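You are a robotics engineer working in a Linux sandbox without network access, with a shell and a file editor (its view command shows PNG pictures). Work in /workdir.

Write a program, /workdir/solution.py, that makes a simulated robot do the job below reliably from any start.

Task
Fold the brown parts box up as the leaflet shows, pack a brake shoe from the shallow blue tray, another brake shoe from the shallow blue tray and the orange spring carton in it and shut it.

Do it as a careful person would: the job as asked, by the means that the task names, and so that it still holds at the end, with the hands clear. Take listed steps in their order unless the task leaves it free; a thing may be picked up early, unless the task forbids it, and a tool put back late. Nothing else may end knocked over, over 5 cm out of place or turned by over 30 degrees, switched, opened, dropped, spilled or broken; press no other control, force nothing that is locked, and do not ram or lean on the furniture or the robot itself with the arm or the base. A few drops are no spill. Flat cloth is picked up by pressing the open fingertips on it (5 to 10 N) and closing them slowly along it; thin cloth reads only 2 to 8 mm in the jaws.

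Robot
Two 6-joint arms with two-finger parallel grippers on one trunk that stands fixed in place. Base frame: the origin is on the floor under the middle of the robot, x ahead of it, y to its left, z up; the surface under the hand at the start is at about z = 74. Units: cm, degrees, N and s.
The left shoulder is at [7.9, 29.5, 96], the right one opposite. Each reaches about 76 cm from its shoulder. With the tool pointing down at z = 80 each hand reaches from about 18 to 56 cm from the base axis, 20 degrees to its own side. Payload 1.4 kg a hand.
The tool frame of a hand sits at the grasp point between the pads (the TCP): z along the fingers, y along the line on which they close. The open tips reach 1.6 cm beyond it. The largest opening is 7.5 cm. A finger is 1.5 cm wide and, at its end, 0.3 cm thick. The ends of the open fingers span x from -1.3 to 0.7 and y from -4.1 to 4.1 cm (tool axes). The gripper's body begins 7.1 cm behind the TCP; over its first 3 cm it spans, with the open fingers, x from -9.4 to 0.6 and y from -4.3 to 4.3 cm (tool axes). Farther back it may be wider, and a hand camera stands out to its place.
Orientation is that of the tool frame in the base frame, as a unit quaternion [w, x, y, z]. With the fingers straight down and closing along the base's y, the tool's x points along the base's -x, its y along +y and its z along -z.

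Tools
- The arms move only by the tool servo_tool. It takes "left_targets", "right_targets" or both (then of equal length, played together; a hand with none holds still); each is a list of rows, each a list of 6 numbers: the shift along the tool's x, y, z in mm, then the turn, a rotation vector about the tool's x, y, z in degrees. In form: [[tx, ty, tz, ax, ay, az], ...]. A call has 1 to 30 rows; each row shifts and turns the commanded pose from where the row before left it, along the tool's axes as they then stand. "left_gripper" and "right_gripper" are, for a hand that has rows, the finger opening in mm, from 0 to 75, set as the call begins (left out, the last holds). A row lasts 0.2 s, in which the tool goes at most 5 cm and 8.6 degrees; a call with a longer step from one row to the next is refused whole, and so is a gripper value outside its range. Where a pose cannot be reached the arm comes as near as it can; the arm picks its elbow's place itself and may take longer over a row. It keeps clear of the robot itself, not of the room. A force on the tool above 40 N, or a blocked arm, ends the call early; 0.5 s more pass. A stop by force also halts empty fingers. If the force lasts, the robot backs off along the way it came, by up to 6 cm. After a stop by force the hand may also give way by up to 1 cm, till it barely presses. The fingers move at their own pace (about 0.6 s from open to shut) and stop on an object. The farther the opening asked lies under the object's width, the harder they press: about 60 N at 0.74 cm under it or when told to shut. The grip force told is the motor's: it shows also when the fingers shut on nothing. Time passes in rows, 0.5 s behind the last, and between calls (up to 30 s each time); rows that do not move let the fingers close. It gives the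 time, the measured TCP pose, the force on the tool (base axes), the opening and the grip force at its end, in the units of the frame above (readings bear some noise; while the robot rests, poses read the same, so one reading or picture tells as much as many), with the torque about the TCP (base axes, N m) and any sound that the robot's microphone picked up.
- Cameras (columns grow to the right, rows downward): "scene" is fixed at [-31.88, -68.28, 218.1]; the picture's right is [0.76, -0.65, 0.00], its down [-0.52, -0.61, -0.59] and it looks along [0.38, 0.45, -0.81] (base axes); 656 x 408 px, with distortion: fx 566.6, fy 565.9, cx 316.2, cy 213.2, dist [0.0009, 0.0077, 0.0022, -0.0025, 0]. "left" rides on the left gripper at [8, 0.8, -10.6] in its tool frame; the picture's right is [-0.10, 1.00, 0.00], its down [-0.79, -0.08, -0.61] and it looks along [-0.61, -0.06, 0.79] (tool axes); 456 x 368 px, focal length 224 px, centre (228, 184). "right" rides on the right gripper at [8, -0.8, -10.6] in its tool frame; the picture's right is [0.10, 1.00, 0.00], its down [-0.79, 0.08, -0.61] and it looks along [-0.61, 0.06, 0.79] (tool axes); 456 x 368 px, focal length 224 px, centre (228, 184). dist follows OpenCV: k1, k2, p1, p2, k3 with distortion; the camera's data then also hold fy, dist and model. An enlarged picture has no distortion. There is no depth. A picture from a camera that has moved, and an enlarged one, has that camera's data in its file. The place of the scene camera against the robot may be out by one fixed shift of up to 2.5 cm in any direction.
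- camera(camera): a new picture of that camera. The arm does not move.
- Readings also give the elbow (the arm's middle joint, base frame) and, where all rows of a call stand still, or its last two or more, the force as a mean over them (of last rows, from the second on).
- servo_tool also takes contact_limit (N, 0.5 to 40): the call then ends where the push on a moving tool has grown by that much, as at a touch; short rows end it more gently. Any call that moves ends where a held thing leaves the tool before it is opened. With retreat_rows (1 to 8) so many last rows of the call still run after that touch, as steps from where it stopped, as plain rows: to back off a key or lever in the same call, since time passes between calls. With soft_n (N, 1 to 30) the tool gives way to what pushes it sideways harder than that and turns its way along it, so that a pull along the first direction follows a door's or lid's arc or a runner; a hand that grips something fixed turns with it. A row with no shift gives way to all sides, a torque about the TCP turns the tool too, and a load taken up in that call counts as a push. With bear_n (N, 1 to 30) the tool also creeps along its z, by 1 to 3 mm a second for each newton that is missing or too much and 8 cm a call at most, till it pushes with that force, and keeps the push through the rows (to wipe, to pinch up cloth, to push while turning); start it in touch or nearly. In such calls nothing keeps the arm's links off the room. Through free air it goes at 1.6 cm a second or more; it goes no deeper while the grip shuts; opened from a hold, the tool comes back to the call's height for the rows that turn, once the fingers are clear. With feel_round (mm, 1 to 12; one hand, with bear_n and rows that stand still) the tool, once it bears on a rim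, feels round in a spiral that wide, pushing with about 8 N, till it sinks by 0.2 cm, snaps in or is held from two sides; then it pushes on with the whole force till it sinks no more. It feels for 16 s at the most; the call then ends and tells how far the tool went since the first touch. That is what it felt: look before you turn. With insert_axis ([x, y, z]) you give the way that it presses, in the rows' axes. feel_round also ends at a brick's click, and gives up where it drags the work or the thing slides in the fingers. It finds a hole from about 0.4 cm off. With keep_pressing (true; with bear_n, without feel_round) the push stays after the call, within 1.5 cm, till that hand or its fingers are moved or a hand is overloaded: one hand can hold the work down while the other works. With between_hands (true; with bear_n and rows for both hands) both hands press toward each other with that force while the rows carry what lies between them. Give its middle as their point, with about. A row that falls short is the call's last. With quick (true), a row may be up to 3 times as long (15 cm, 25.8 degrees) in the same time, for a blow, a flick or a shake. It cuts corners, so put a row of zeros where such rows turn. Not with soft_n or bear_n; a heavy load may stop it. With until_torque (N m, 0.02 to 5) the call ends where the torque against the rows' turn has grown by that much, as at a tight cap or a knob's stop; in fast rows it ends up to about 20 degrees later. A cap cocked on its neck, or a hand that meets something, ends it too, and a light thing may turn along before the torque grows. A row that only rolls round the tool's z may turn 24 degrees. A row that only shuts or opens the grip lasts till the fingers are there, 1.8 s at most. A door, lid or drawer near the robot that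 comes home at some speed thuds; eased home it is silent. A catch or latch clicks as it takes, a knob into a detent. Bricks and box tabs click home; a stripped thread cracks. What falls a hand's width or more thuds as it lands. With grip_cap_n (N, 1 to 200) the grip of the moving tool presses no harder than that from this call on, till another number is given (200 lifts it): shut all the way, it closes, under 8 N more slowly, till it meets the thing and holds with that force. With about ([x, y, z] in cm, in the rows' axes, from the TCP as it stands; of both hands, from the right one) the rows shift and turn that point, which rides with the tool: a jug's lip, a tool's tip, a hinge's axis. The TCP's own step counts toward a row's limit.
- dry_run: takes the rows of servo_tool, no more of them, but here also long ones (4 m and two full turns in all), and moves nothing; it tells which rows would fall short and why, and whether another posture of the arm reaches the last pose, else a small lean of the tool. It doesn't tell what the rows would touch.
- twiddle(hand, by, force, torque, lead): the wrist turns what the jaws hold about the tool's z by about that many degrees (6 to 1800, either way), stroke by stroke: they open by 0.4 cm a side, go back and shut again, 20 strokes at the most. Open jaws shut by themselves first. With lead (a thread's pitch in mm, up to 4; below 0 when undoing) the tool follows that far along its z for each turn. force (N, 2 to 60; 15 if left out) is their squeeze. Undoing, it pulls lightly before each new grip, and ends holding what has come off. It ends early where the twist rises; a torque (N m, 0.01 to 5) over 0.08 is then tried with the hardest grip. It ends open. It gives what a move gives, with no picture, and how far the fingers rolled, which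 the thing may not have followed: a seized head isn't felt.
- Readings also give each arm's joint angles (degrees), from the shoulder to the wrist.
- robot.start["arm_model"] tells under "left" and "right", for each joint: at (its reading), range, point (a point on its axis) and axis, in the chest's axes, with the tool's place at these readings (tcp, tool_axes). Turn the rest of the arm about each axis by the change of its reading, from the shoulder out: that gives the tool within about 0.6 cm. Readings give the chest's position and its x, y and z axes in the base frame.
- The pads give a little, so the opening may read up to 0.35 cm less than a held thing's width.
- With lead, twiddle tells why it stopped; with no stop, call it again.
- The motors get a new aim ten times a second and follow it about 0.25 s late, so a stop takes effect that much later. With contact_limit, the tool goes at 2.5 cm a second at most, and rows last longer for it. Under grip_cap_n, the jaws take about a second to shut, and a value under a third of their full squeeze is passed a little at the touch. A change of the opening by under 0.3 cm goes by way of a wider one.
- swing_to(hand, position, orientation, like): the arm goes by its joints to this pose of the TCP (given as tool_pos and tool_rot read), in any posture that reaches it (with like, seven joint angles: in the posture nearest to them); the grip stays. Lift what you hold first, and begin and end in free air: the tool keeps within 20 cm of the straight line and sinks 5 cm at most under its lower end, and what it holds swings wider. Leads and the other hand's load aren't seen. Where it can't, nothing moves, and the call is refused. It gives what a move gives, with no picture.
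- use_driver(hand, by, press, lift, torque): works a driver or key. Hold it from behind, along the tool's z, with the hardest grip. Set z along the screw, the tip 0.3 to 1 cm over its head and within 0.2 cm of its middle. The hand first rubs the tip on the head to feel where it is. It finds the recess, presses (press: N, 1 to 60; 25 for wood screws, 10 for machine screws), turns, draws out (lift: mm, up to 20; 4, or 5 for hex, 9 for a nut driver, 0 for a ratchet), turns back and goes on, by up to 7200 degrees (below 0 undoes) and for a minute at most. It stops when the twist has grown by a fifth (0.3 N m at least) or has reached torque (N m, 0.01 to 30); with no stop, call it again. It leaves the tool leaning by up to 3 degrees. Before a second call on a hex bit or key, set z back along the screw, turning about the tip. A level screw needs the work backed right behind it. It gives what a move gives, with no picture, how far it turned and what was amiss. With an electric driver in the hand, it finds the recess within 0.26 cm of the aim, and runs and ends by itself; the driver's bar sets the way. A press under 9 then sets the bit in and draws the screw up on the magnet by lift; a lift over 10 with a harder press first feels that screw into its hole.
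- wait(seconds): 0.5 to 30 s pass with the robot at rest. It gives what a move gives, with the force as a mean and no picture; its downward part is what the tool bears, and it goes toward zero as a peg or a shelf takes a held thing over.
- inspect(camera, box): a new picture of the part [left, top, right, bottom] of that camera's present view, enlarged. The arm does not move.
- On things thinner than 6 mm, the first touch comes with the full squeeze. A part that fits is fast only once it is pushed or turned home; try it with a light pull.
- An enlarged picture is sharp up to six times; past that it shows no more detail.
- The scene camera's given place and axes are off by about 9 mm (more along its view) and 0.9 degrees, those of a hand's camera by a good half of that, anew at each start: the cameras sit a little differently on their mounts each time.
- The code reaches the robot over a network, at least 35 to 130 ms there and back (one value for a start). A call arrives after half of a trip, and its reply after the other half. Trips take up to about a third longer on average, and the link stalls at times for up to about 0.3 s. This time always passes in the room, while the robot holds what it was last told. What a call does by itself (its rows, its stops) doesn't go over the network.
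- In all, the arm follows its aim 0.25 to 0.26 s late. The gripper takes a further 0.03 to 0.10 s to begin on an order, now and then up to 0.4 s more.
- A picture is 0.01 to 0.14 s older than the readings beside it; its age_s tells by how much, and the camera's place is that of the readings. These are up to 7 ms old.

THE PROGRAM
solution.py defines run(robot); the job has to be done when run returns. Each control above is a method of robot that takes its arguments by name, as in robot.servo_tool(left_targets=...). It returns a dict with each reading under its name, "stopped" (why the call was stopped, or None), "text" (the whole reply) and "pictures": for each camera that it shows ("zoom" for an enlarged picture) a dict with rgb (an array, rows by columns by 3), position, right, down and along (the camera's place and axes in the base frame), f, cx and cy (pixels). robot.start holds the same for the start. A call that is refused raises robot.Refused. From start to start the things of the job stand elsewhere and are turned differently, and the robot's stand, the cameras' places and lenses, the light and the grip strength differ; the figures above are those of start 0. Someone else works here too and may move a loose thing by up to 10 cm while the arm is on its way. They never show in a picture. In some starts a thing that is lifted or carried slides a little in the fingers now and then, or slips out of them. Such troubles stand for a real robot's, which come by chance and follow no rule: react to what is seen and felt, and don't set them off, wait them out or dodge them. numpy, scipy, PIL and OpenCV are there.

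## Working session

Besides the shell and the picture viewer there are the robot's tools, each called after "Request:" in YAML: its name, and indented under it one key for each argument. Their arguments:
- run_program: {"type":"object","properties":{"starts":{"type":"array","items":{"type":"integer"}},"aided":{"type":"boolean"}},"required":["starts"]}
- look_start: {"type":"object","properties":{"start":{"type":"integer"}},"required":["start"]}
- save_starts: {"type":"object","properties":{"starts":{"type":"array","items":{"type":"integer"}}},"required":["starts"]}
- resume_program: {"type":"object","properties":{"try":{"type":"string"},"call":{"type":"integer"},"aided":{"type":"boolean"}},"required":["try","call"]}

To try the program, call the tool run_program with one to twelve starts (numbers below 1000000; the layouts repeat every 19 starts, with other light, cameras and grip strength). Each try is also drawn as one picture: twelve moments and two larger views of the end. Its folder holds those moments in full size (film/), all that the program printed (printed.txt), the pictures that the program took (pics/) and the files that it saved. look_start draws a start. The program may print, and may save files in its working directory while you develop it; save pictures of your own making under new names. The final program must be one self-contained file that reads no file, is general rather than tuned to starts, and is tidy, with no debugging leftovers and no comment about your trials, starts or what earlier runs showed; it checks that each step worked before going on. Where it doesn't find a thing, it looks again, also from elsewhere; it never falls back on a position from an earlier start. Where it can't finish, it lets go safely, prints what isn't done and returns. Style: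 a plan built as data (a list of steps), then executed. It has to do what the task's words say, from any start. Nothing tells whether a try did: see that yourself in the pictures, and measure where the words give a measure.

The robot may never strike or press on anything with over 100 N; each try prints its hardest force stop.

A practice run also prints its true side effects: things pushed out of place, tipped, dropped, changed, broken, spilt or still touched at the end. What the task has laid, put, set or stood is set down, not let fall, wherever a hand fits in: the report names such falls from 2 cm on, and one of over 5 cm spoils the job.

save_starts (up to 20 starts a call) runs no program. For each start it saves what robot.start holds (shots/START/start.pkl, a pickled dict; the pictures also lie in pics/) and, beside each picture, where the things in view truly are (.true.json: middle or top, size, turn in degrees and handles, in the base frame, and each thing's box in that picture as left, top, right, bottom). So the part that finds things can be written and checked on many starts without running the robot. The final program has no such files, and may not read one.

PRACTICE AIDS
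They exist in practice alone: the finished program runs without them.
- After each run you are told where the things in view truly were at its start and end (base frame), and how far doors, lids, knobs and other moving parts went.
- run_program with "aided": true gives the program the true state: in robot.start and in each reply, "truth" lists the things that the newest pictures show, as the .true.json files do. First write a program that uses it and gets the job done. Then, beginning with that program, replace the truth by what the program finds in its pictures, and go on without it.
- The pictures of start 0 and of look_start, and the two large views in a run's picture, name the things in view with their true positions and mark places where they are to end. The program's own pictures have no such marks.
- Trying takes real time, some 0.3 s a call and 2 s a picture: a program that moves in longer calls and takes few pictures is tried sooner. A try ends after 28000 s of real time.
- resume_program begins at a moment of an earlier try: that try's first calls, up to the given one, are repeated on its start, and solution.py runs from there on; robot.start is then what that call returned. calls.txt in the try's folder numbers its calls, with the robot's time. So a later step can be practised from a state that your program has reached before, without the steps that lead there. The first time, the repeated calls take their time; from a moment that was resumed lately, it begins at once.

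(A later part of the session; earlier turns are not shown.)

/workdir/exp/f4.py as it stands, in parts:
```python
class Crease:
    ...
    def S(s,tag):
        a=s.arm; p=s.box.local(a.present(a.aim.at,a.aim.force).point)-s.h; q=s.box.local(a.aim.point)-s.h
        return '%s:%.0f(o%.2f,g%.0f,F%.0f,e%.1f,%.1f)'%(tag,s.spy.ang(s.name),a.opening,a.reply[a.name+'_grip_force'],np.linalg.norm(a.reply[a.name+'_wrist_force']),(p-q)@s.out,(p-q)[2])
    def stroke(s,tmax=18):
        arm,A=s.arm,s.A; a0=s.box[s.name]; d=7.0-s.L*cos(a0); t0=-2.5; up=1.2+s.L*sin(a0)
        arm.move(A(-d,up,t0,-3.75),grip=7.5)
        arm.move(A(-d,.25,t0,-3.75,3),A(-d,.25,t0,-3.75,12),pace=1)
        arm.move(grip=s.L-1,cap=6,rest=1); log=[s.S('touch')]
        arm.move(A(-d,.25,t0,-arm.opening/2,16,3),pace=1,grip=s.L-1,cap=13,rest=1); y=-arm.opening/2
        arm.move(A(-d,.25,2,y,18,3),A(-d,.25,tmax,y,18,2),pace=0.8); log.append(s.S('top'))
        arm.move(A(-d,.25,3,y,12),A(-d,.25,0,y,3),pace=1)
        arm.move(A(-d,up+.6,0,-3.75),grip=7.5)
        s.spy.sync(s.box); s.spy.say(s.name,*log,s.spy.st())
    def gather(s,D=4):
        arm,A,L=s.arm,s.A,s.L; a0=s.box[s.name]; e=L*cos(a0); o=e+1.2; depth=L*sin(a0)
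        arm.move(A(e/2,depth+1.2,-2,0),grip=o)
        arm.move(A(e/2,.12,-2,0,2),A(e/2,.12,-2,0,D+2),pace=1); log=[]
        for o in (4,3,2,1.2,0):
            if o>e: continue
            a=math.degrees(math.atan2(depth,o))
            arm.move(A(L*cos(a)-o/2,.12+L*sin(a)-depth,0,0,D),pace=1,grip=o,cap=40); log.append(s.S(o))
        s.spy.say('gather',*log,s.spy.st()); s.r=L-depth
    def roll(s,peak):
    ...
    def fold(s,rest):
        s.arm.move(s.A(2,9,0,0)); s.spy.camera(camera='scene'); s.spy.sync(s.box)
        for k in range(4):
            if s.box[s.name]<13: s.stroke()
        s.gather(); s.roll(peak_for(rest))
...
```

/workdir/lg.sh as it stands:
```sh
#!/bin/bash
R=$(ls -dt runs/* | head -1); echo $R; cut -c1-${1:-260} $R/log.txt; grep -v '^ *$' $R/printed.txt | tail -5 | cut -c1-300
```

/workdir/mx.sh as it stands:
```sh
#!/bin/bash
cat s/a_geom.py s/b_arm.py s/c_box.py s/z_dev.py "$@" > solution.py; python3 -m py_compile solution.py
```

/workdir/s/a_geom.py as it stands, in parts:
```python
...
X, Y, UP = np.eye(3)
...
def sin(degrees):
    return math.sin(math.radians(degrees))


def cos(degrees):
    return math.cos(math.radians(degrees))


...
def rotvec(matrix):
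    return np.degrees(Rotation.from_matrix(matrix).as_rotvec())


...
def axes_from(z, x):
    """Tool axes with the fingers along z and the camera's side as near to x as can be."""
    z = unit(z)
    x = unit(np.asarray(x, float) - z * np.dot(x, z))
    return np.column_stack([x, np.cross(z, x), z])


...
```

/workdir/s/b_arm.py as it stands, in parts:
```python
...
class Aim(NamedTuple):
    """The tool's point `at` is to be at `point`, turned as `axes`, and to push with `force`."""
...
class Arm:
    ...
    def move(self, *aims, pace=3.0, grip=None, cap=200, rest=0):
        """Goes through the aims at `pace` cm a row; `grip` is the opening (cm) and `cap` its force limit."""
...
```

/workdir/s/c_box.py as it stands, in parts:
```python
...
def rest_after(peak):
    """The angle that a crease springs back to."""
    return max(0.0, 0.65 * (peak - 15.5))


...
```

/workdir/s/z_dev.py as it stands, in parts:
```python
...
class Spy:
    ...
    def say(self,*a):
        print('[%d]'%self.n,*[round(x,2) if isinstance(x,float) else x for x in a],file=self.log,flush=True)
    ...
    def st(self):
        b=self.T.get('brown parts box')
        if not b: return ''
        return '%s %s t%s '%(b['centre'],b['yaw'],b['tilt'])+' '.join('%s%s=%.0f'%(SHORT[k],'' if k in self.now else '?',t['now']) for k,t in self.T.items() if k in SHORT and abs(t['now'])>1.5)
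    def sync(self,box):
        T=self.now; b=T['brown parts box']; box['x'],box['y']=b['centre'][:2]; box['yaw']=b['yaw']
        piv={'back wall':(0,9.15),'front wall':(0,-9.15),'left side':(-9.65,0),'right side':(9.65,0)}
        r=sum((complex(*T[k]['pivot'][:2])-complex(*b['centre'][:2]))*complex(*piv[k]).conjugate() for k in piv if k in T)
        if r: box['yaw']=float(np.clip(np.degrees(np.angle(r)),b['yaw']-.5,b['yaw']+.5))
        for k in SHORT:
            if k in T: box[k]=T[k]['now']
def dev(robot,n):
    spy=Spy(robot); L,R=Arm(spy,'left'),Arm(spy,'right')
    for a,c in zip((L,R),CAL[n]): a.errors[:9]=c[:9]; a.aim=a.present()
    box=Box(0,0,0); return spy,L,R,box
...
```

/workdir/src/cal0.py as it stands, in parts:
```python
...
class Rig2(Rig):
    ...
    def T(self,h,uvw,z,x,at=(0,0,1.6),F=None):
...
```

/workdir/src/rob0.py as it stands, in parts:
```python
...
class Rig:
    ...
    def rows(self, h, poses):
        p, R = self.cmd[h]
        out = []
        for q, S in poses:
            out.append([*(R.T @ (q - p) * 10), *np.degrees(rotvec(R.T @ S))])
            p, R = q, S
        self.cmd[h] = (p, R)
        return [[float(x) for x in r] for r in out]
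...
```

```bash
cd /workdir && python3 - <<'E'
s=open('exp/f4.py').read()
i=s.index("    def stroke("); j=s.index("    def gather(")
s=s[:i]+'''    def stroke(s,tmax=50,cap=11):
        arm,A,L=s.arm,s.A,s.L; a0=s.box[s.name]; e=L*cos(a0); t0=-3; up=1.2+L*sin(a0)
        arm.move(A(e/2,up,t0,0),grip=e+1.6)
        arm.move(A(e/2,.12,t0,0,3),pace=1,rest=1)
        arm.move(grip=e-.1); y=-arm.opening/2; log=[s.S('touch')]
        arm.move(A(.1,.25,t0,y,13),pace=1)
        arm.move(grip=e-2,cap=cap,rest=1); y=-arm.opening/2; log.append(s.S('sq'))
        for t in (2,14,26,38,tmax):
            arm.move(A(.1,.25,t,y,min(16,7.5/sin(t))),pace=0.8); log.append(s.S(t))
        arm.move(A(.1,.25,tmax-35,y,10),pace=1.2)
        arm.move(A(.1,.25,0,y,2),A(e/2,L+1,0,0),grip=e+1.6)
        s.spy.sync(s.box); s.spy.say(s.name,*log,s.spy.st())
'''+s[j:]
s=s.replace("depth=L*sin(a0)","depth=L*sin(a0)-0.3").replace("depth+1.2","depth+1.5").replace("<13: s.stroke()","<22: s.stroke()")
open('exp/f4.py','w').write(s)
E
./mx.sh exp/f4.py
```

```text
(no output)
```

Request:
run_program:
  starts: [12]
  aided: true

```text
start 12: the program ran to its end; ended at 60 s after 36 calls; force stops 0; side effects: none; picture: runs/028_start12/film.png
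truly, at the start (base frame, cm): brown parts box middle [33.1, 17.9, 74.1], turned -4.0 degrees; brake shoe middle [37.2, -21.4, 75.4], turned 109.0 degrees; brown parts box inside top [33.1, 18.1, 74.3], turned -4.0 degrees; brake shoe middle [46.3, -18.7, 75.4], turned 102.0 degrees; orange spring carton middle [55.4, -16.1, 75.4], turned 102.0 degrees; green t-shirt middle [35.5, -53.3, 79.3], its own corners (two of the hem, then the upper outer ends) [[42.1, -52.4, 74.6], [40.9, -49.8, 74.5], [44.2, -53.5, 74.5], [37.7, -42.7, 79.8]], the middle of its top edge [32.3, -49.6, 84.7], 11% lying open; brown parts box front wall middle [32.4, 6.2, 74.1], turned to -0.0 degrees (shut 90.0, open 0.0); large white tub middle [48.5, -54.0, 78.2], turned -90.0 degrees; brown parts box wall top middle [32.2, 3.3, 74.1], turned to -0.0 degrees (shut 90.0, open 0.0); brown parts box inner wall middle [32.0, 0.5, 74.1], turned to -0.0 degrees (shut 90.0, open 0.0); brown parts box left side middle [20.9, 18.7, 74.1], turned to 0.0 degrees (shut 90.0, open 0.0); brown parts box right front ear middle [44.5, 5.4, 74.1], turned to -0.0 degrees (shut 90.0, open 0.0); brown parts box right side middle [45.3, 17.1, 74.1], turned to 0.0 degrees (shut 90.0, open 0.0); brown parts box back wall middle [33.9, 29.6, 74.1], turned to -0.0 degrees (shut 90.0, open 0.0); red t-shirt middle [59.3, -53.4, 79.3], its own corners (two of the hem, then the upper outer ends) [[58.4, -46.9, 74.6], [55.8, -48.1, 74.5], [59.5, -44.8, 74.5], [48.7, -51.3, 79.8]], the middle of its top edge [55.6, -56.7, 84.7], 11% lying open; brown parts box left back ear middle [21.7, 30.4, 74.1], turned to 0.0 degrees (shut 90.0, open 0.0)
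truly, at the end (base frame, cm): brown parts box middle [32.5, 17.7, 74.2], turned -3.0 degrees; brake shoe middle [37.2, -21.4, 75.4], turned 109.0 degrees; brown parts box inside top [32.5, 17.9, 74.3], turned -3.0 degrees; brake shoe middle [46.3, -18.7, 75.4], turned 102.0 degrees; orange spring carton middle [55.4, -16.1, 75.4], turned 102.0 degrees; brown parts box right side middle [44.2, 17.1, 75.6], turned to 35.5 degrees (shut 90.0, open 0.0); brown parts box right back ear middle [44.8, 28.8, 75.6], turned to 0.0 degrees (shut 90.0, open 0.0); brown parts box right front ear middle [43.6, 5.4, 75.6], turned to 0.1 degrees (shut 90.0, open 0.0); brown parts box back wall middle [33.1, 29.4, 74.2], turned to -0.0 degrees (shut 90.0, open 0.0); brown parts box front wall middle [31.9, 6.0, 74.2], turned to 0.2 degrees (shut 90.0, open 0.0); brown parts box wall top middle [31.7, 3.1, 74.2], turned to -0.0 degrees (shut 90.0, open 0.0); brown parts box inner wall middle [31.6, 0.3, 74.2], turned to -0.0 degrees (shut 90.0, open 0.0); box leaflet middle [68.2, 20.9, 87.3], turned -79.0 degrees; brown parts box right lid wing middle [44.9, 40.4, 74.2], turned to 0.0 degrees (shut 90.0, open 0.0); brown parts box left side middle [20.3, 18.4, 74.2], turned to 0.1 degrees (shut 90.0, open 0.0); green t-shirt middle [35.5, -53.3, 79.3], its own corners (two of the hem, then the upper outer ends) [[42.1, -52.4, 74.6], [40.9, -49.8, 74.5], [44.2, -53.5, 74.5], [37.7, -42.7, 79.8]], the middle of its top edge [32.3, -49.6, 84.7], 11% lying open
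truly, parts that move: brown parts box front wall turns from 90 (shut) to 0 (open) degrees: -0 at the start, -0 to 0.3 on the way, 0.2 at the end; brown parts box wall top turns from 90 (shut) to 0 (open) degrees: -0 at the start, -0 to -0 on the way, -0 at the end; brown parts box inner wall turns from 90 (shut) to 0 (open) degrees: -0 at the start, -0 to -0 on the way, -0 at the end; brown parts box left side turns from 90 (shut) to 0 (open) degrees: 0 at the start, 0 to 0.1 on the way, 0.1 at the end; brown parts box right front ear turns from 90 (shut) to 0 (open) degrees: -0 at the start, -0 to 0.1 on the way, 0.1 at the end; brown parts box right side turns from 90 (shut) to 0 (open) degrees: 0 at the start, 0 to 71.7 on the way, 35.5 at the end; brown parts box back wall turns from 90 (shut) to 0 (open) degrees: -0 at the start, -0 to 0.1 on the way, -0 at the end; brown parts box left back ear turns from 90 (shut) to 0 (open) degrees: 0 at the start, 0 to 0 on the way, 0 at the end
```

```bash
cd /workdir && ./lg.sh 400
```

```text
runs/028_start12
[17] right side touch:0(o5.01,g2,F4,e0.1,0.1) sq:0(o4.86,g9,F14,e0.0,0.1) 2:5(o4.86,g9,F16,e0.1,0.1) 14:17(o4.82,g6,F15,e0.1,0.2) 26:29(o4.76,g10,F19,e0.0,0.2) 38:41(o4.76,g9,F13,e-0.0,0.2) 50:53(o4.73,g8,F15,e-0.1,0.2) [33.3, 17.9, 74.1] -4.0 t0 RS=18
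[29] right side touch:18(o4.76,g3,F4,e-0.1,0.0) sq:18(o4.63,g12,F15,e-0.1,0.1) 2:23(o4.63,g11,F17,e-0.1,0.2) 14:35(o4.58,g11,F18,e-0.0,0.2) 26:47(o4.59,g10,F19,e-0.1,0.2) 38:59(o4.55,g8,F17,e-0.2,0.2) 50:72(o4.47,g10,F16,e-0.2,0.2) [33.4, 17.8, 74.1] -4.0 t0 RS=35
TROUBLE the left arm was halted: stopped in row 1 (left hand): the held thing left the tool; the commanded pose is now the measured one
```

```bash
cd /workdir
tail -9 runs/028_start12/calls.txt | cut -c1-250
```

```text
28 50.7 s servo_tool
29 52.5 s servo_tool
30 53.7 s servo_tool
31 55.6 s servo_tool
32 56.4 s servo_tool
33 57.5 s servo_tool
34 58.7 s servo_tool
35 59.6 s swing_to
36 59.7 s camera
```

```bash
cd /workdir && python3 - <<'E'
s=open('exp/f4.py').read()
s=s.replace("for t in (2,14,26,38,tmax):\n            arm.move(A(.1,.25,t,y,min(16,7.5/sin(t))),pace=0.8); log.append(s.S(t))","arm.move(*[A(.1,.25,t,y,min(15,7.5/sin(t))) for t in (2,14,26,38,tmax)],pace=0.9); log.append(s.S(tmax))")
s=s.replace("""        arm.move(A(.1,.25,tmax-35,y,10),pace=1.2)
        arm.move(A(.1,.25,0,y,2),A(e/2,L+1,0,0),grip=e+1.6)
""","""        tb=rest_after(a0+tmax+3)-a0-3
        arm.move(A(.1,.25,tb,y,8),A(.1,.25,tb,y,2),pace=1.4)
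        arm.move(A(e/2-1.5,L+1,tb,0),grip=e+1.6)
""")
i=s.index("        for o in (4,3,2"); j=s.index("        s.spy.say('gather'")
s=s[:i]+'''        arm.move(grip=0,cap=30,rest=1); log.append(s.S('shut'))
        for k in range(5):
            o=max(0,arm.opening-0.6)
            a=math.degrees(math.atan2(depth,o))
            arm.move(A(L*cos(a)-o/2,.12+L*sin(a)-depth,0,0,D),pace=1); log.append(s.S(k))
            if o==0: break
'''+s[j:]
s=s.replace("<22: s.stroke()","<30: s.stroke()")
open('exp/f4.py','w').write(s)
E
./mx.sh exp/f4.py
```

```text
(no output)
```

Request:
run_program:
  starts: [12]
  aided: true

```text
start 12: the program ran to its end; ended at 27 s after 15 calls; force stops 0; side effects: none; picture: runs/029_start12/film.png
truly, at the start (base frame, cm): brown parts box middle [33.1, 17.9, 74.1], turned -4.0 degrees; brake shoe middle [37.2, -21.4, 75.4], turned 109.0 degrees; brown parts box inside top [33.1, 18.1, 74.3], turned -4.0 degrees; brake shoe middle [46.3, -18.7, 75.4], turned 102.0 degrees; orange spring carton middle [55.4, -16.1, 75.4], turned 102.0 degrees; green t-shirt middle [35.5, -53.3, 79.3], its own corners (two of the hem, then the upper outer ends) [[42.1, -52.4, 74.6], [40.9, -49.8, 74.5], [44.2, -53.5, 74.5], [37.7, -42.7, 79.8]], the middle of its top edge [32.3, -49.6, 84.7], 11% lying open; brown parts box front wall middle [32.4, 6.2, 74.1], turned to -0.0 degrees (shut 90.0, open 0.0); large white tub middle [48.5, -54.0, 78.2], turned -90.0 degrees; brown parts box wall top middle [32.2, 3.3, 74.1], turned to -0.0 degrees (shut 90.0, open 0.0); brown parts box inner wall middle [32.0, 0.5, 74.1], turned to -0.0 degrees (shut 90.0, open 0.0); brown parts box left side middle [20.9, 18.7, 74.1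], turned to 0.0 degrees (shut 90.0, open 0.0); brown parts box right front ear middle [44.5, 5.4, 74.1], turned to -0.0 degrees (shut 90.0, open 0.0); brown parts box right side middle [45.3, 17.1, 74.1], turned to 0.0 degrees (shut 90.0, open 0.0); brown parts box back wall middle [33.9, 29.6, 74.1], turned to -0.0 degrees (shut 90.0, open 0.0); red t-shirt middle [59.3, -53.4, 79.3], its own corners (two of the hem, then the upper outer ends) [[58.4, -46.9, 74.6], [55.8, -48.1, 74.5], [59.5, -44.8, 74.5], [48.7, -51.3, 79.8]], the middle of its top edge [55.6, -56.7, 84.7], 11% lying open; brown parts box left back ear middle [21.7, 30.4, 74.1], turned to 0.0 degrees (shut 90.0, open 0.0)
truly, at the end (base frame, cm): brown parts box middle [33.1, 17.9, 74.2], turned -4.0 degrees; brake shoe middle [37.2, -21.4, 75.4], turned 109.0 degrees; brown parts box inside top [33.1, 18.1, 74.3], turned -4.0 degrees; brake shoe middle [46.3, -18.7, 75.4], turned 102.0 degrees; orange spring carton middle [55.4, -16.1, 75.4], turned 102.0 degrees; brown parts box right side middle [45.2, 17.1, 75.0], turned to 19.6 degrees (shut 90.0, open 0.0); brown parts box right back ear middle [45.9, 28.8, 75.0], turned to 0.0 degrees (shut 90.0, open 0.0); brown parts box right front ear middle [44.4, 5.4, 75.0], turned to -0.0 degrees (shut 90.0, open 0.0); brown parts box back wall middle [33.8, 29.6, 74.2], turned to -0.0 degrees (shut 90.0, open 0.0); brown parts box front wall middle [32.4, 6.2, 74.2], turned to 0.1 degrees (shut 90.0, open 0.0); brown parts box wall top middle [32.2, 3.3, 74.2], turned to -0.0 degrees (shut 90.0, open 0.0); brown parts box inner wall middle [32.0, 0.5, 74.2], turned to -0.0 degrees (shut 90.0, open 0.0); box leaflet middle [68.2, 20.9, 87.3],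 turned -79.0 degrees; brown parts box right lid wing middle [45.7, 40.4, 74.2], turned to 0.0 degrees (shut 90.0, open 0.0); brown parts box left side middle [20.9, 18.6, 74.2], turned to -0.0 degrees (shut 90.0, open 0.0); green t-shirt middle [35.5, -53.3, 79.3], its own corners (two of the hem, then the upper outer ends) [[42.1, -52.4, 74.6], [40.9, -49.8, 74.5], [44.2, -53.5, 74.5], [37.7, -42.7, 79.8]], the middle of its top edge [32.3, -49.6, 84.7], 11% lying open
truly, parts that move: brown parts box front wall turns from 90 (shut) to 0 (open) degrees: -0 at the start, -0 to 0.1 on the way, 0.1 at the end; brown parts box wall top turns from 90 (shut) to 0 (open) degrees: -0 at the start, -0 to -0 on the way, -0 at the end; brown parts box inner wall turns from 90 (shut) to 0 (open) degrees: -0 at the start, -0 to -0 on the way, -0 at the end; brown parts box left side turns from 90 (shut) to 0 (open) degrees: 0 at the start, 0 to 0 on the way, -0 at the end; brown parts box right front ear turns from 90 (shut) to 0 (open) degrees: -0 at the start, -0 to -0 on the way, -0 at the end; brown parts box right side turns from 90 (shut) to 0 (open) degrees: 0 at the start, 0 to 53.1 on the way, 19.6 at the end; brown parts box back wall turns from 90 (shut) to 0 (open) degrees: -0 at the start, -0 to 0.1 on the way, -0 at the end; brown parts box left back ear turns from 90 (shut) to 0 (open) degrees: 0 at the start, 0 to 0 on the way, 0 at the end
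```

```bash
cd /workdir && ./lg.sh 400
```

```text
runs/029_start12
TROUBLE the left arm was halted: stopped in row 9 (left hand): the held thing left the tool; the commanded pose is now the measured one
```

```bash
cd /workdir && python3 - <<'E'
s=open('exp/f4.py').read()
i=s.index("        tb=rest_after"); j=s.index("        s.spy.sync(s.box); s.spy.say(s.name,*log")
s=s[:i]+'''        tb=tmax-24
        arm.move(A(.1,.25,tb,y,13),pace=1.4)
        arm.move(A(.1,.25,tb,y,2),A(e/2-1.5,L+1,tb-10,0),grip=e+1)
'''+s[j:]
open('exp/f4.py','w').write(s)
E
./mx.sh exp/f4.py
```

```text
(no output)
```

Request:
run_program:
  starts: [12]
  aided: true

```text
start 12: the program ran to its end; ended at 148 s after 74 calls; force stops 0; side effects: none; picture: runs/030_start12/film.png
truly, at the start (base frame, cm): brown parts box middle [33.1, 17.9, 74.1], turned -4.0 degrees; brake shoe middle [37.2, -21.4, 75.4], turned 109.0 degrees; brown parts box inside top [33.1, 18.1, 74.3], turned -4.0 degrees; brake shoe middle [46.3, -18.7, 75.4], turned 102.0 degrees; orange spring carton middle [55.4, -16.1, 75.4], turned 102.0 degrees; green t-shirt middle [35.5, -53.3, 79.3], its own corners (two of the hem, then the upper outer ends) [[42.1, -52.4, 74.6], [40.9, -49.8, 74.5], [44.2, -53.5, 74.5], [37.7, -42.7, 79.8]], the middle of its top edge [32.3, -49.6, 84.7], 11% lying open; brown parts box front wall middle [32.4, 6.2, 74.1], turned to -0.0 degrees (shut 90.0, open 0.0); large white tub middle [48.5, -54.0, 78.2], turned -90.0 degrees; brown parts box wall top middle [32.2, 3.3, 74.1], turned to -0.0 degrees (shut 90.0, open 0.0); brown parts box inner wall middle [32.0, 0.5, 74.1], turned to -0.0 degrees (shut 90.0, open 0.0); brown parts box left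 side middle [20.9, 18.7, 74.1], turned to 0.0 degrees (shut 90.0, open 0.0); brown parts box right front ear middle [44.5, 5.4, 74.1], turned to -0.0 degrees (shut 90.0, open 0.0); brown parts box right side middle [45.3, 17.1, 74.1], turned to 0.0 degrees (shut 90.0, open 0.0); brown parts box back wall middle [33.9, 29.6, 74.1], turned to -0.0 degrees (shut 90.0, open 0.0); red t-shirt middle [59.3, -53.4, 79.3], its own corners (two of the hem, then the upper outer ends) [[58.4, -46.9, 74.6], [55.8, -48.1, 74.5], [59.5, -44.8, 74.5], [48.7, -51.3, 79.8]], the middle of its top edge [55.6, -56.7, 84.7], 11% lying open; brown parts box left back ear middle [21.7, 30.4, 74.1], turned to 0.0 degrees (shut 90.0, open 0.0)
truly, at the end (base frame, cm): brown parts box middle [29.0, 17.4, 74.2], turned 0.0 degrees; brake shoe middle [37.2, -21.4, 75.4], turned 109.0 degrees; brown parts box inside top [29.0, 17.5, 74.3], turned 0.0 degrees; brake shoe middle [46.3, -18.7, 75.4], turned 102.0 degrees; orange spring carton middle [55.4, -16.1, 75.4], turned 102.0 degrees; brown parts box right lid wing middle [39.2, 40.6, 75.9], turned to 64.2 degrees (shut 90.0, open 0.0); brown parts box right back ear middle [39.6, 29.0, 76.5], turned to 0.0 degrees (shut 90.0, open 0.0); brown parts box lid middle [29.1, 40.3, 74.1], turned to -0.0 degrees (shut 90.0, open 0.0); brown parts box lid flap middle [29.2, 51.0, 74.2], turned to 0.2 degrees (shut 90.0, open 0.0); brown parts box back wall middle [29.1, 29.1, 74.1], turned to 0.0 degrees (shut 90.0, open 0.0); brown parts box right side middle [39.6, 17.3, 76.6], turned to 69.5 degrees (shut 90.0, open 0.0); brown parts box left lid wing middle [17.9, 40.7, 74.2], turned to 1.4 degrees (shut 90.0, open 0.0); green t-shirt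 middle [35.5, -53.3, 79.3], its own corners (two of the hem, then the upper outer ends) [[42.1, -52.4, 74.6], [40.9, -49.8, 74.5], [44.2, -53.5, 74.5], [37.7, -42.7, 79.8]], the middle of its top edge [32.3, -49.6, 84.7], 11% lying open; brown parts box left back ear middle [16.9, 29.1, 74.2], turned to 0.1 degrees (shut 90.0, open 0.0); shallow blue tray middle [46.3, -18.7, 74.5], turned 106.0 degrees; box leaflet middle [68.2, 20.9, 87.3], turned -79.0 degrees
truly, parts that move: brown parts box front wall turns from 90 (shut) to 0 (open) degrees: -0 at the start, -0 to 0.7 on the way, 0.1 at the end; brown parts box wall top turns from 90 (shut) to 0 (open) degrees: -0 at the start, -0 to 0.1 on the way, 0.1 at the end; brown parts box inner wall turns from 90 (shut) to 0 (open) degrees: -0 at the start, -0 to 0.1 on the way, 0.1 at the end; brown parts box left side turns from 90 (shut) to 0 (open) degrees: 0 at the start, 0 to 0.5 on the way, 0.5 at the end; brown parts box right front ear turns from 90 (shut) to 0 (open) degrees: -0 at the start, -0.4 to -0 on the way, -0.4 at the end; brown parts box right side turns from 90 (shut) to 0 (open) degrees: 0 at the start, 0 to 132.9 on the way, 69.5 at the end; brown parts box back wall turns from 90 (shut) to 0 (open) degrees: -0 at the start, -0.7 to 0.1 on the way, 0 at the end; brown parts box left back ear turns from 90 (shut) to 0 (open) degrees: 0 at the start, 0 to 0.1 on the way, 0.1 at the end
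```

```bash
cd /workdir && ./lg.sh 400
```

```text
runs/030_start12
[13] right side touch:0(o5.02,g0,F2,e0.1,0.1) sq:0(o4.50,g13,F14,e0.1,0.1) 50:14(o3.16,g0,F8,e-0.2,-0.1) [33.2, 17.9, 74.1] -4.0 t0 RS=12
[21] right side touch:13(o4.83,g0,F3,e-0.1,0.1) sq:13(o4.68,g11,F13,e-0.1,0.1) 50:66(o4.62,g8,F15,e-0.2,0.3) [33.2, 17.9, 74.1] -4.0 t0 RS=31
[26] gather shut:62(o1.47,g16,F13,e-0.9,1.5) 0:86(o0.24,g30,F2,e-1.3,-0.7) 1:87(o0.24,g30,F6,e-0.7,-0.9) [32.5, 17.8, 74.2] -2.0 t0 RS=87
[33] roll 15:101(o0.26,g30,F5,e-1.0,-0.9) 30:116(o0.26,g30,F7,e-1.0,-0.9) 45:132(o0.23,g30,F6,e-0.7,-0.6) D:133(o0.23,g30,F8,e-0.7,-0.6) open:130(o1.67,g0,F10,e-0.6,-0.5) 145:127(o1.64,g2,F5,e-0.1,-0.2) 152:128(o1.63,g2,F10,e0.0,0.0)
[35]   -> [30.3, 17.9, 74.2] -3.0 t0 RS=70
[45] right lid wing touch:0(o4.12,g1,F4,e-0.1,0.0) sq:0(o3.69,g11,F14,e-0.1,0.0) 50:0(o2.28,g0,F7,e-0.2,-0.3) [30.3, 17.9, 74.2] -3.0 t0 RS=70
[53] right lid wing touch:0(o4.16,g1,F3,e-0.0,0.0) sq:0(o3.91,g9,F14,e-0.0,0.0) 50:53(o3.92,g8,F14,e-0.0,0.3) [30.3, 17.8, 74.2] -3.0 t0 RS=70 rw=23
[61] right lid wing touch:24(o3.85,g3,F5,e-0.1,0.0) sq:25(o3.69,g9,F15,e-0.2,0.1) 50:79(o3.56,g10,F16,e-0.2,0.2) [30.3, 17.8, 74.2] -3.0 t0 RS=70 rw=39
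[65] gather shut:84(o0.23,g30,F9,e-1.3,0.1) 0:85(o0.23,g30,F3,e-0.7,-1.0) [30.4, 17.4, 74.5] -2.0 t2 RS=70 rw=85
[72] roll 15:97(o0.23,g31,F3,e-1.5,-1.1) 30:109(o0.28,g33,F9,e-1.2,-0.8) 45:122(o0.61,g32,F10,e-0.8,-0.9) D:122(o0.60,g32,F13,e-0.8,-0.9) open:112(o1.61,g1,F13,e-0.0,0.0) 145:108(o1.60,g1,F6,e0.3,0.1) 162:109(o1.56,g0,F12,e0.5,0.6)
[74]   -> [29.0, 17.4, 74.2] 0.0 t0 RS=70 rw=64
```

```bash
cd /workdir
tail -7 runs/023_start12/calls.txt; cat > exp/f5.py <<'E'
import re
def main(robot):
    spy,L,R,box=dev(robot,12)
    R.move(Aim(np.array([25.,-35,92]),axes_from(-UP,-X)))
    def dry(arm,poses):
        p,Rr=arm.command; rows=[]
        for q,S in poses:
            rows.append([float(v) for v in (*(Rr.T@(q-p)*10),*rotvec(Rr.T@S))]); p,Rr=q,S
        return robot.dry_run(**{arm.name+'_targets':rows})['text']
    for nm,x in (('-v',-Y),('+v',Y),('-u',-X)):
        for z in (73.5,76,83):
            out=[]
            for y in (5,12,20,28,36,44,52):
                S=axes_from(-UP,x)
                t=dry(L,[(np.array([34.,y,z]),S)]+[(np.array([xx,y,z]),S) for xx in np.arange(30,9,-1.0)])
                m=re.search(r'\(row (\d+): (.*?);',t)
                out.append('%d:%s'%(y,'%d%s'%(33-int(m[1]),'B' if 'body' in m[2] else m[2][:8]) if m else 'ok'))
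            spy.say(nm,z,*out)
E
./mx.sh exp/f5.py
```

```text
67 131.1 s servo_tool
68 132.8 s servo_tool
69 134.4 s servo_tool
70 135.6 s servo_tool
71 136.8 s servo_tool
72 137.6 s swing_to
73 137.7 s camera
```

Request:
run_program:
  starts: [12]
  aided: true

```text
start 12: the program ran to its end; ended at 10 s after 64 calls; force stops 0; side effects: none; picture: runs/031_start12/film.png
truly, at the start (base frame, cm): brown parts box middle [33.1, 17.9, 74.1], turned -4.0 degrees; brake shoe middle [37.2, -21.4, 75.4], turned 109.0 degrees; brown parts box inside top [33.1, 18.1, 74.3], turned -4.0 degrees; brake shoe middle [46.3, -18.7, 75.4], turned 102.0 degrees; orange spring carton middle [55.4, -16.1, 75.4], turned 102.0 degrees; green t-shirt middle [35.5, -53.3, 79.3], its own corners (two of the hem, then the upper outer ends) [[42.1, -52.4, 74.6], [40.9, -49.8, 74.5], [44.2, -53.5, 74.5], [37.7, -42.7, 79.8]], the middle of its top edge [32.3, -49.6, 84.7], 11% lying open; brown parts box front wall middle [32.4, 6.2, 74.1], turned to -0.0 degrees (shut 90.0, open 0.0); large white tub middle [48.5, -54.0, 78.2], turned -90.0 degrees; brown parts box wall top middle [32.2, 3.3, 74.1], turned to -0.0 degrees (shut 90.0, open 0.0); brown parts box inner wall middle [32.0, 0.5, 74.1], turned to -0.0 degrees (shut 90.0, open 0.0); brown parts box left side middle [20.9, 18.7, 74.1], turned to 0.0 degrees (shut 90.0, open 0.0); brown parts box right front ear middle [44.5, 5.4, 74.1], turned to -0.0 degrees (shut 90.0, open 0.0); brown parts box right side middle [45.3, 17.1, 74.1], turned to 0.0 degrees (shut 90.0, open 0.0); brown parts box back wall middle [33.9, 29.6, 74.1], turned to -0.0 degrees (shut 90.0, open 0.0); red t-shirt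 middle [59.3, -53.4, 79.3], its own corners (two of the hem, then the upper outer ends) [[58.4, -46.9, 74.6], [55.8, -48.1, 74.5], [59.5, -44.8, 74.5], [48.7, -51.3, 79.8]], the middle of its top edge [55.6, -56.7, 84.7], 11% lying open; brown parts box left back ear middle [21.7, 30.4, 74.1], turned to 0.0 degrees (shut 90.0, open 0.0)
truly, at the end (base frame, cm): brown parts box middle [33.1, 17.9, 74.1], turned -4.0 degrees; brake shoe middle [37.2, -21.4, 75.4], turned 109.0 degrees; brown parts box inside top [33.1, 18.1, 74.3], turned -4.0 degrees; brake shoe middle [46.3, -18.7, 75.4], turned 102.0 degrees; orange spring carton middle [55.4, -16.1, 75.4], turned 102.0 degrees; brown parts box front wall middle [32.4, 6.2, 74.1], turned to -0.0 degrees (shut 90.0, open 0.0); green t-shirt middle [35.5, -53.3, 79.3], its own corners (two of the hem, then the upper outer ends) [[42.1, -52.4, 74.6], [40.9, -49.8, 74.5], [44.2, -53.5, 74.5], [37.7, -42.7, 79.8]], the middle of its top edge [32.3, -49.6, 84.7], 11% lying open; brown parts box wall top middle [32.2, 3.3, 74.1], turned to -0.0 degrees (shut 90.0, open 0.0); brown parts box inner wall middle [32.0, 0.5, 74.1], turned to -0.0 degrees (shut 90.0, open 0.0); brown parts box left side middle [20.9, 18.7, 74.1], turned to 0.0 degrees (shut 90.0, open 0.0); brown parts box right front ear middle [44.5, 5.4, 74.1], turned to -0.0 degrees (shut 90.0, open 0.0); brown parts box right side middle [45.3, 17.1, 74.1], turned to 0.0 degrees (shut 90.0, open 0.0); brown parts box back wall middle [33.9, 29.6, 74.1], turned to -0.0 degrees (shut 90.0, open 0.0); brown parts box left back ear middle [21.7, 30.4, 74.1], turned to 0.0 degrees (shut 90.0, open 0.0); shallow blue tray middle [46.3, -18.7, 74.5], turned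 106.0 degrees; brown parts box right back ear middle [46.1, 28.8, 74.1], turned to 0.0 degrees (shut 90.0, open 0.0)
truly, parts that move: brown parts box front wall turns from 90 (shut) to 0 (open) degrees: -0 at the start, -0 to -0 on the way, -0 at the end; brown parts box wall top turns from 90 (shut) to 0 (open) degrees: -0 at the start, -0 to -0 on the way, -0 at the end; brown parts box inner wall turns from 90 (shut) to 0 (open) degrees: -0 at the start, -0 to -0 on the way, -0 at the end; brown parts box left side turns from 90 (shut) to 0 (open) degrees: 0 at the start, 0 to 0 on the way, 0 at the end; brown parts box right front ear turns from 90 (shut) to 0 (open) degrees: -0 at the start, -0 to -0 on the way, -0 at the end; brown parts box right side turns from 90 (shut) to 0 (open) degrees: 0 at the start, 0 to 0 on the way, 0 at the end; brown parts box back wall turns from 90 (shut) to 0 (open) degrees: -0 at the start, -0 to -0 on the way, -0 at the end; brown parts box left back ear turns from 90 (shut) to 0 (open) degrees: 0 at the start, 0 to 0 on the way, 0 at the end
```

```bash
cd /workdir && ./lg.sh 400
```

```text
runs/031_start12
[1] -v 73.5 5:32joint 6  12:31joint 6  20:23B 28:23B 36:23B 44:22B 52:19B
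[1] -v 76 5:32joint 6  12:31joint 6  20:23B 28:23B 36:23B 44:22B 52:ok
[1] -v 83 5:32joint 6  12:31joint 6  20:22B 28:22B 36:22B 44:22B 52:ok
[1] +v 73.5 5:23B 12:23B 20:23B 28:23B 36:23B 44:24joint 6  52:32joint 6 
[1] +v 76 5:23B 12:23B 20:23B 28:23B 36:23B 44:24joint 6  52:32joint 6 
[1] +v 83 5:22B 12:22B 20:22B 28:22B 36:22B 44:24joint 6  52:32joint 6 
[1] -u 73.5 5:27B 12:27B 20:27B 28:27B 36:27B 44:17B 52:ok
[1] -u 76 5:17B 12:17B 20:19B 28:21B 36:20B 44:17B 52:ok
[1] -u 83 5:17B 12:17B 20:17B 28:23B 36:18B 44:17B 52:ok
```

```bash
cd /workdir
cat exp/lay2.py; cat exp/lay.py
```

```text
import pickle
__name__='x'
exec(open('exp/lay.py').read())
ims=[]
for n in range(19):
    pic=pickle.load(open(f'shots/{n}/start.pkl','rb'))['pictures']['scene']
    Y,X=np.meshgrid((225-np.arange(450))/3+10,(290-np.arange(300))/3)
    c=(np.stack([X,Y,0*X+74],-1)-pic['position'])@np.array([pic['right'],pic['down'],pic['along']]).T
    c[...,2]=np.maximum(c[...,2],1)
    im=cv2.remap(pic['rgb'][...,::-1].copy(),(pic['f']*c[...,0]/c[...,2]+pic['cx']).astype('f4'),(pic['f']*c[...,1]/c[...,2]+pic['cy']).astype('f4'),cv2.INTER_AREA)
    for x in range(0,100,10):
        for y in range(-60,90,10): cv2.circle(im,(int(255-3*y),int(290-3*x)),1,(0,0,255) if x in(0,50) or y==0 else (0,255,0),-1)
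    cv2.putText(im,str(n),(5,20),0,0.7,(255,0,255),2); ims.append(im)
ims.append(np.full_like(im,255))
cv2.imwrite('v/a.png',np.vstack([np.hstack(ims[i:i+4]) for i in range(0,20,4)]))
import json,glob,sys,numpy as np,cv2
exec(open('src/kin.py').read()); exec(open('src/blank.py').read())
def things(n):
    T={}
    for f in glob.glob(f'shots/{n}/pics/*.true.json'):
        d=json.load(open(f))
        for t in (d if isinstance(d,list) else d.get('things',d)):
            T[t['name']+(str(t['centre']) if t['name']=='brake shoe' else '')]=t
    return T
if __name__=='__main__':
  ims=[]
  for n in range(19):
    T=things(n); im=np.full((300,450,3),255,np.uint8)
    P=lambda x,y:(int(225-3*y),int(290-3*x))
    for k,t in T.items():
        if 'size' in t and 'centre' in t:
            R=rot(UP,t['yaw'])[:2,:2]; c=np.array(t['centre'][:2]); s=np.array(t['size'][:2])/2
            if k=='brown parts box':
                for p in PANELS.values(): cv2.polylines(im,[np.array([P(*(c+R@q)) for q in p[3]])],True,(0,80,160))
            else:
                cv2.polylines(im,[np.array([P(*(c+R@(s*q))) for q in ((1,1),(1,-1),(-1,-1),(-1,1))])],True,(200,0,0) if 'tray' in k else (0,0,0))
                if 'shoe' not in k and 'carton' not in k and 'tray' not in k: cv2.putText(im,k[:14],P(*c),0,0.35,(0,0,0))
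    for y in (30,-30): cv2.circle(im,P(6,y),4,(0,0,255),-1); cv2.circle(im,P(6,y),150,(200,200,255))
    cv2.line(im,P(12,40),P(12,-40),(0,0,255)); cv2.putText(im,str(n),(5,20),0,0.7,(0,0,0),2); cv2.rectangle(im,(0,0),(449,299),(0,0,0))
    ims.append(im); print(n,[(k[:10],t['centre'][:2],t['yaw'],t['size'] if 'leaf' in k or 'stand' in k else '') for k,t in T.items() if 'size' in t and 'centre' in t and 'shoe' not in k and 'carton' not in k and 'tub' not in k])
  ims.append(np.full_like(im,255))
  cv2.imwrite('v/a.png',np.vstack([np.hstack(ims[i:i+4]) for i in range(0,20,4)]))
```

```bash
cd /workdir && python3 exp/lay2.py
```

```text
(no output)
```

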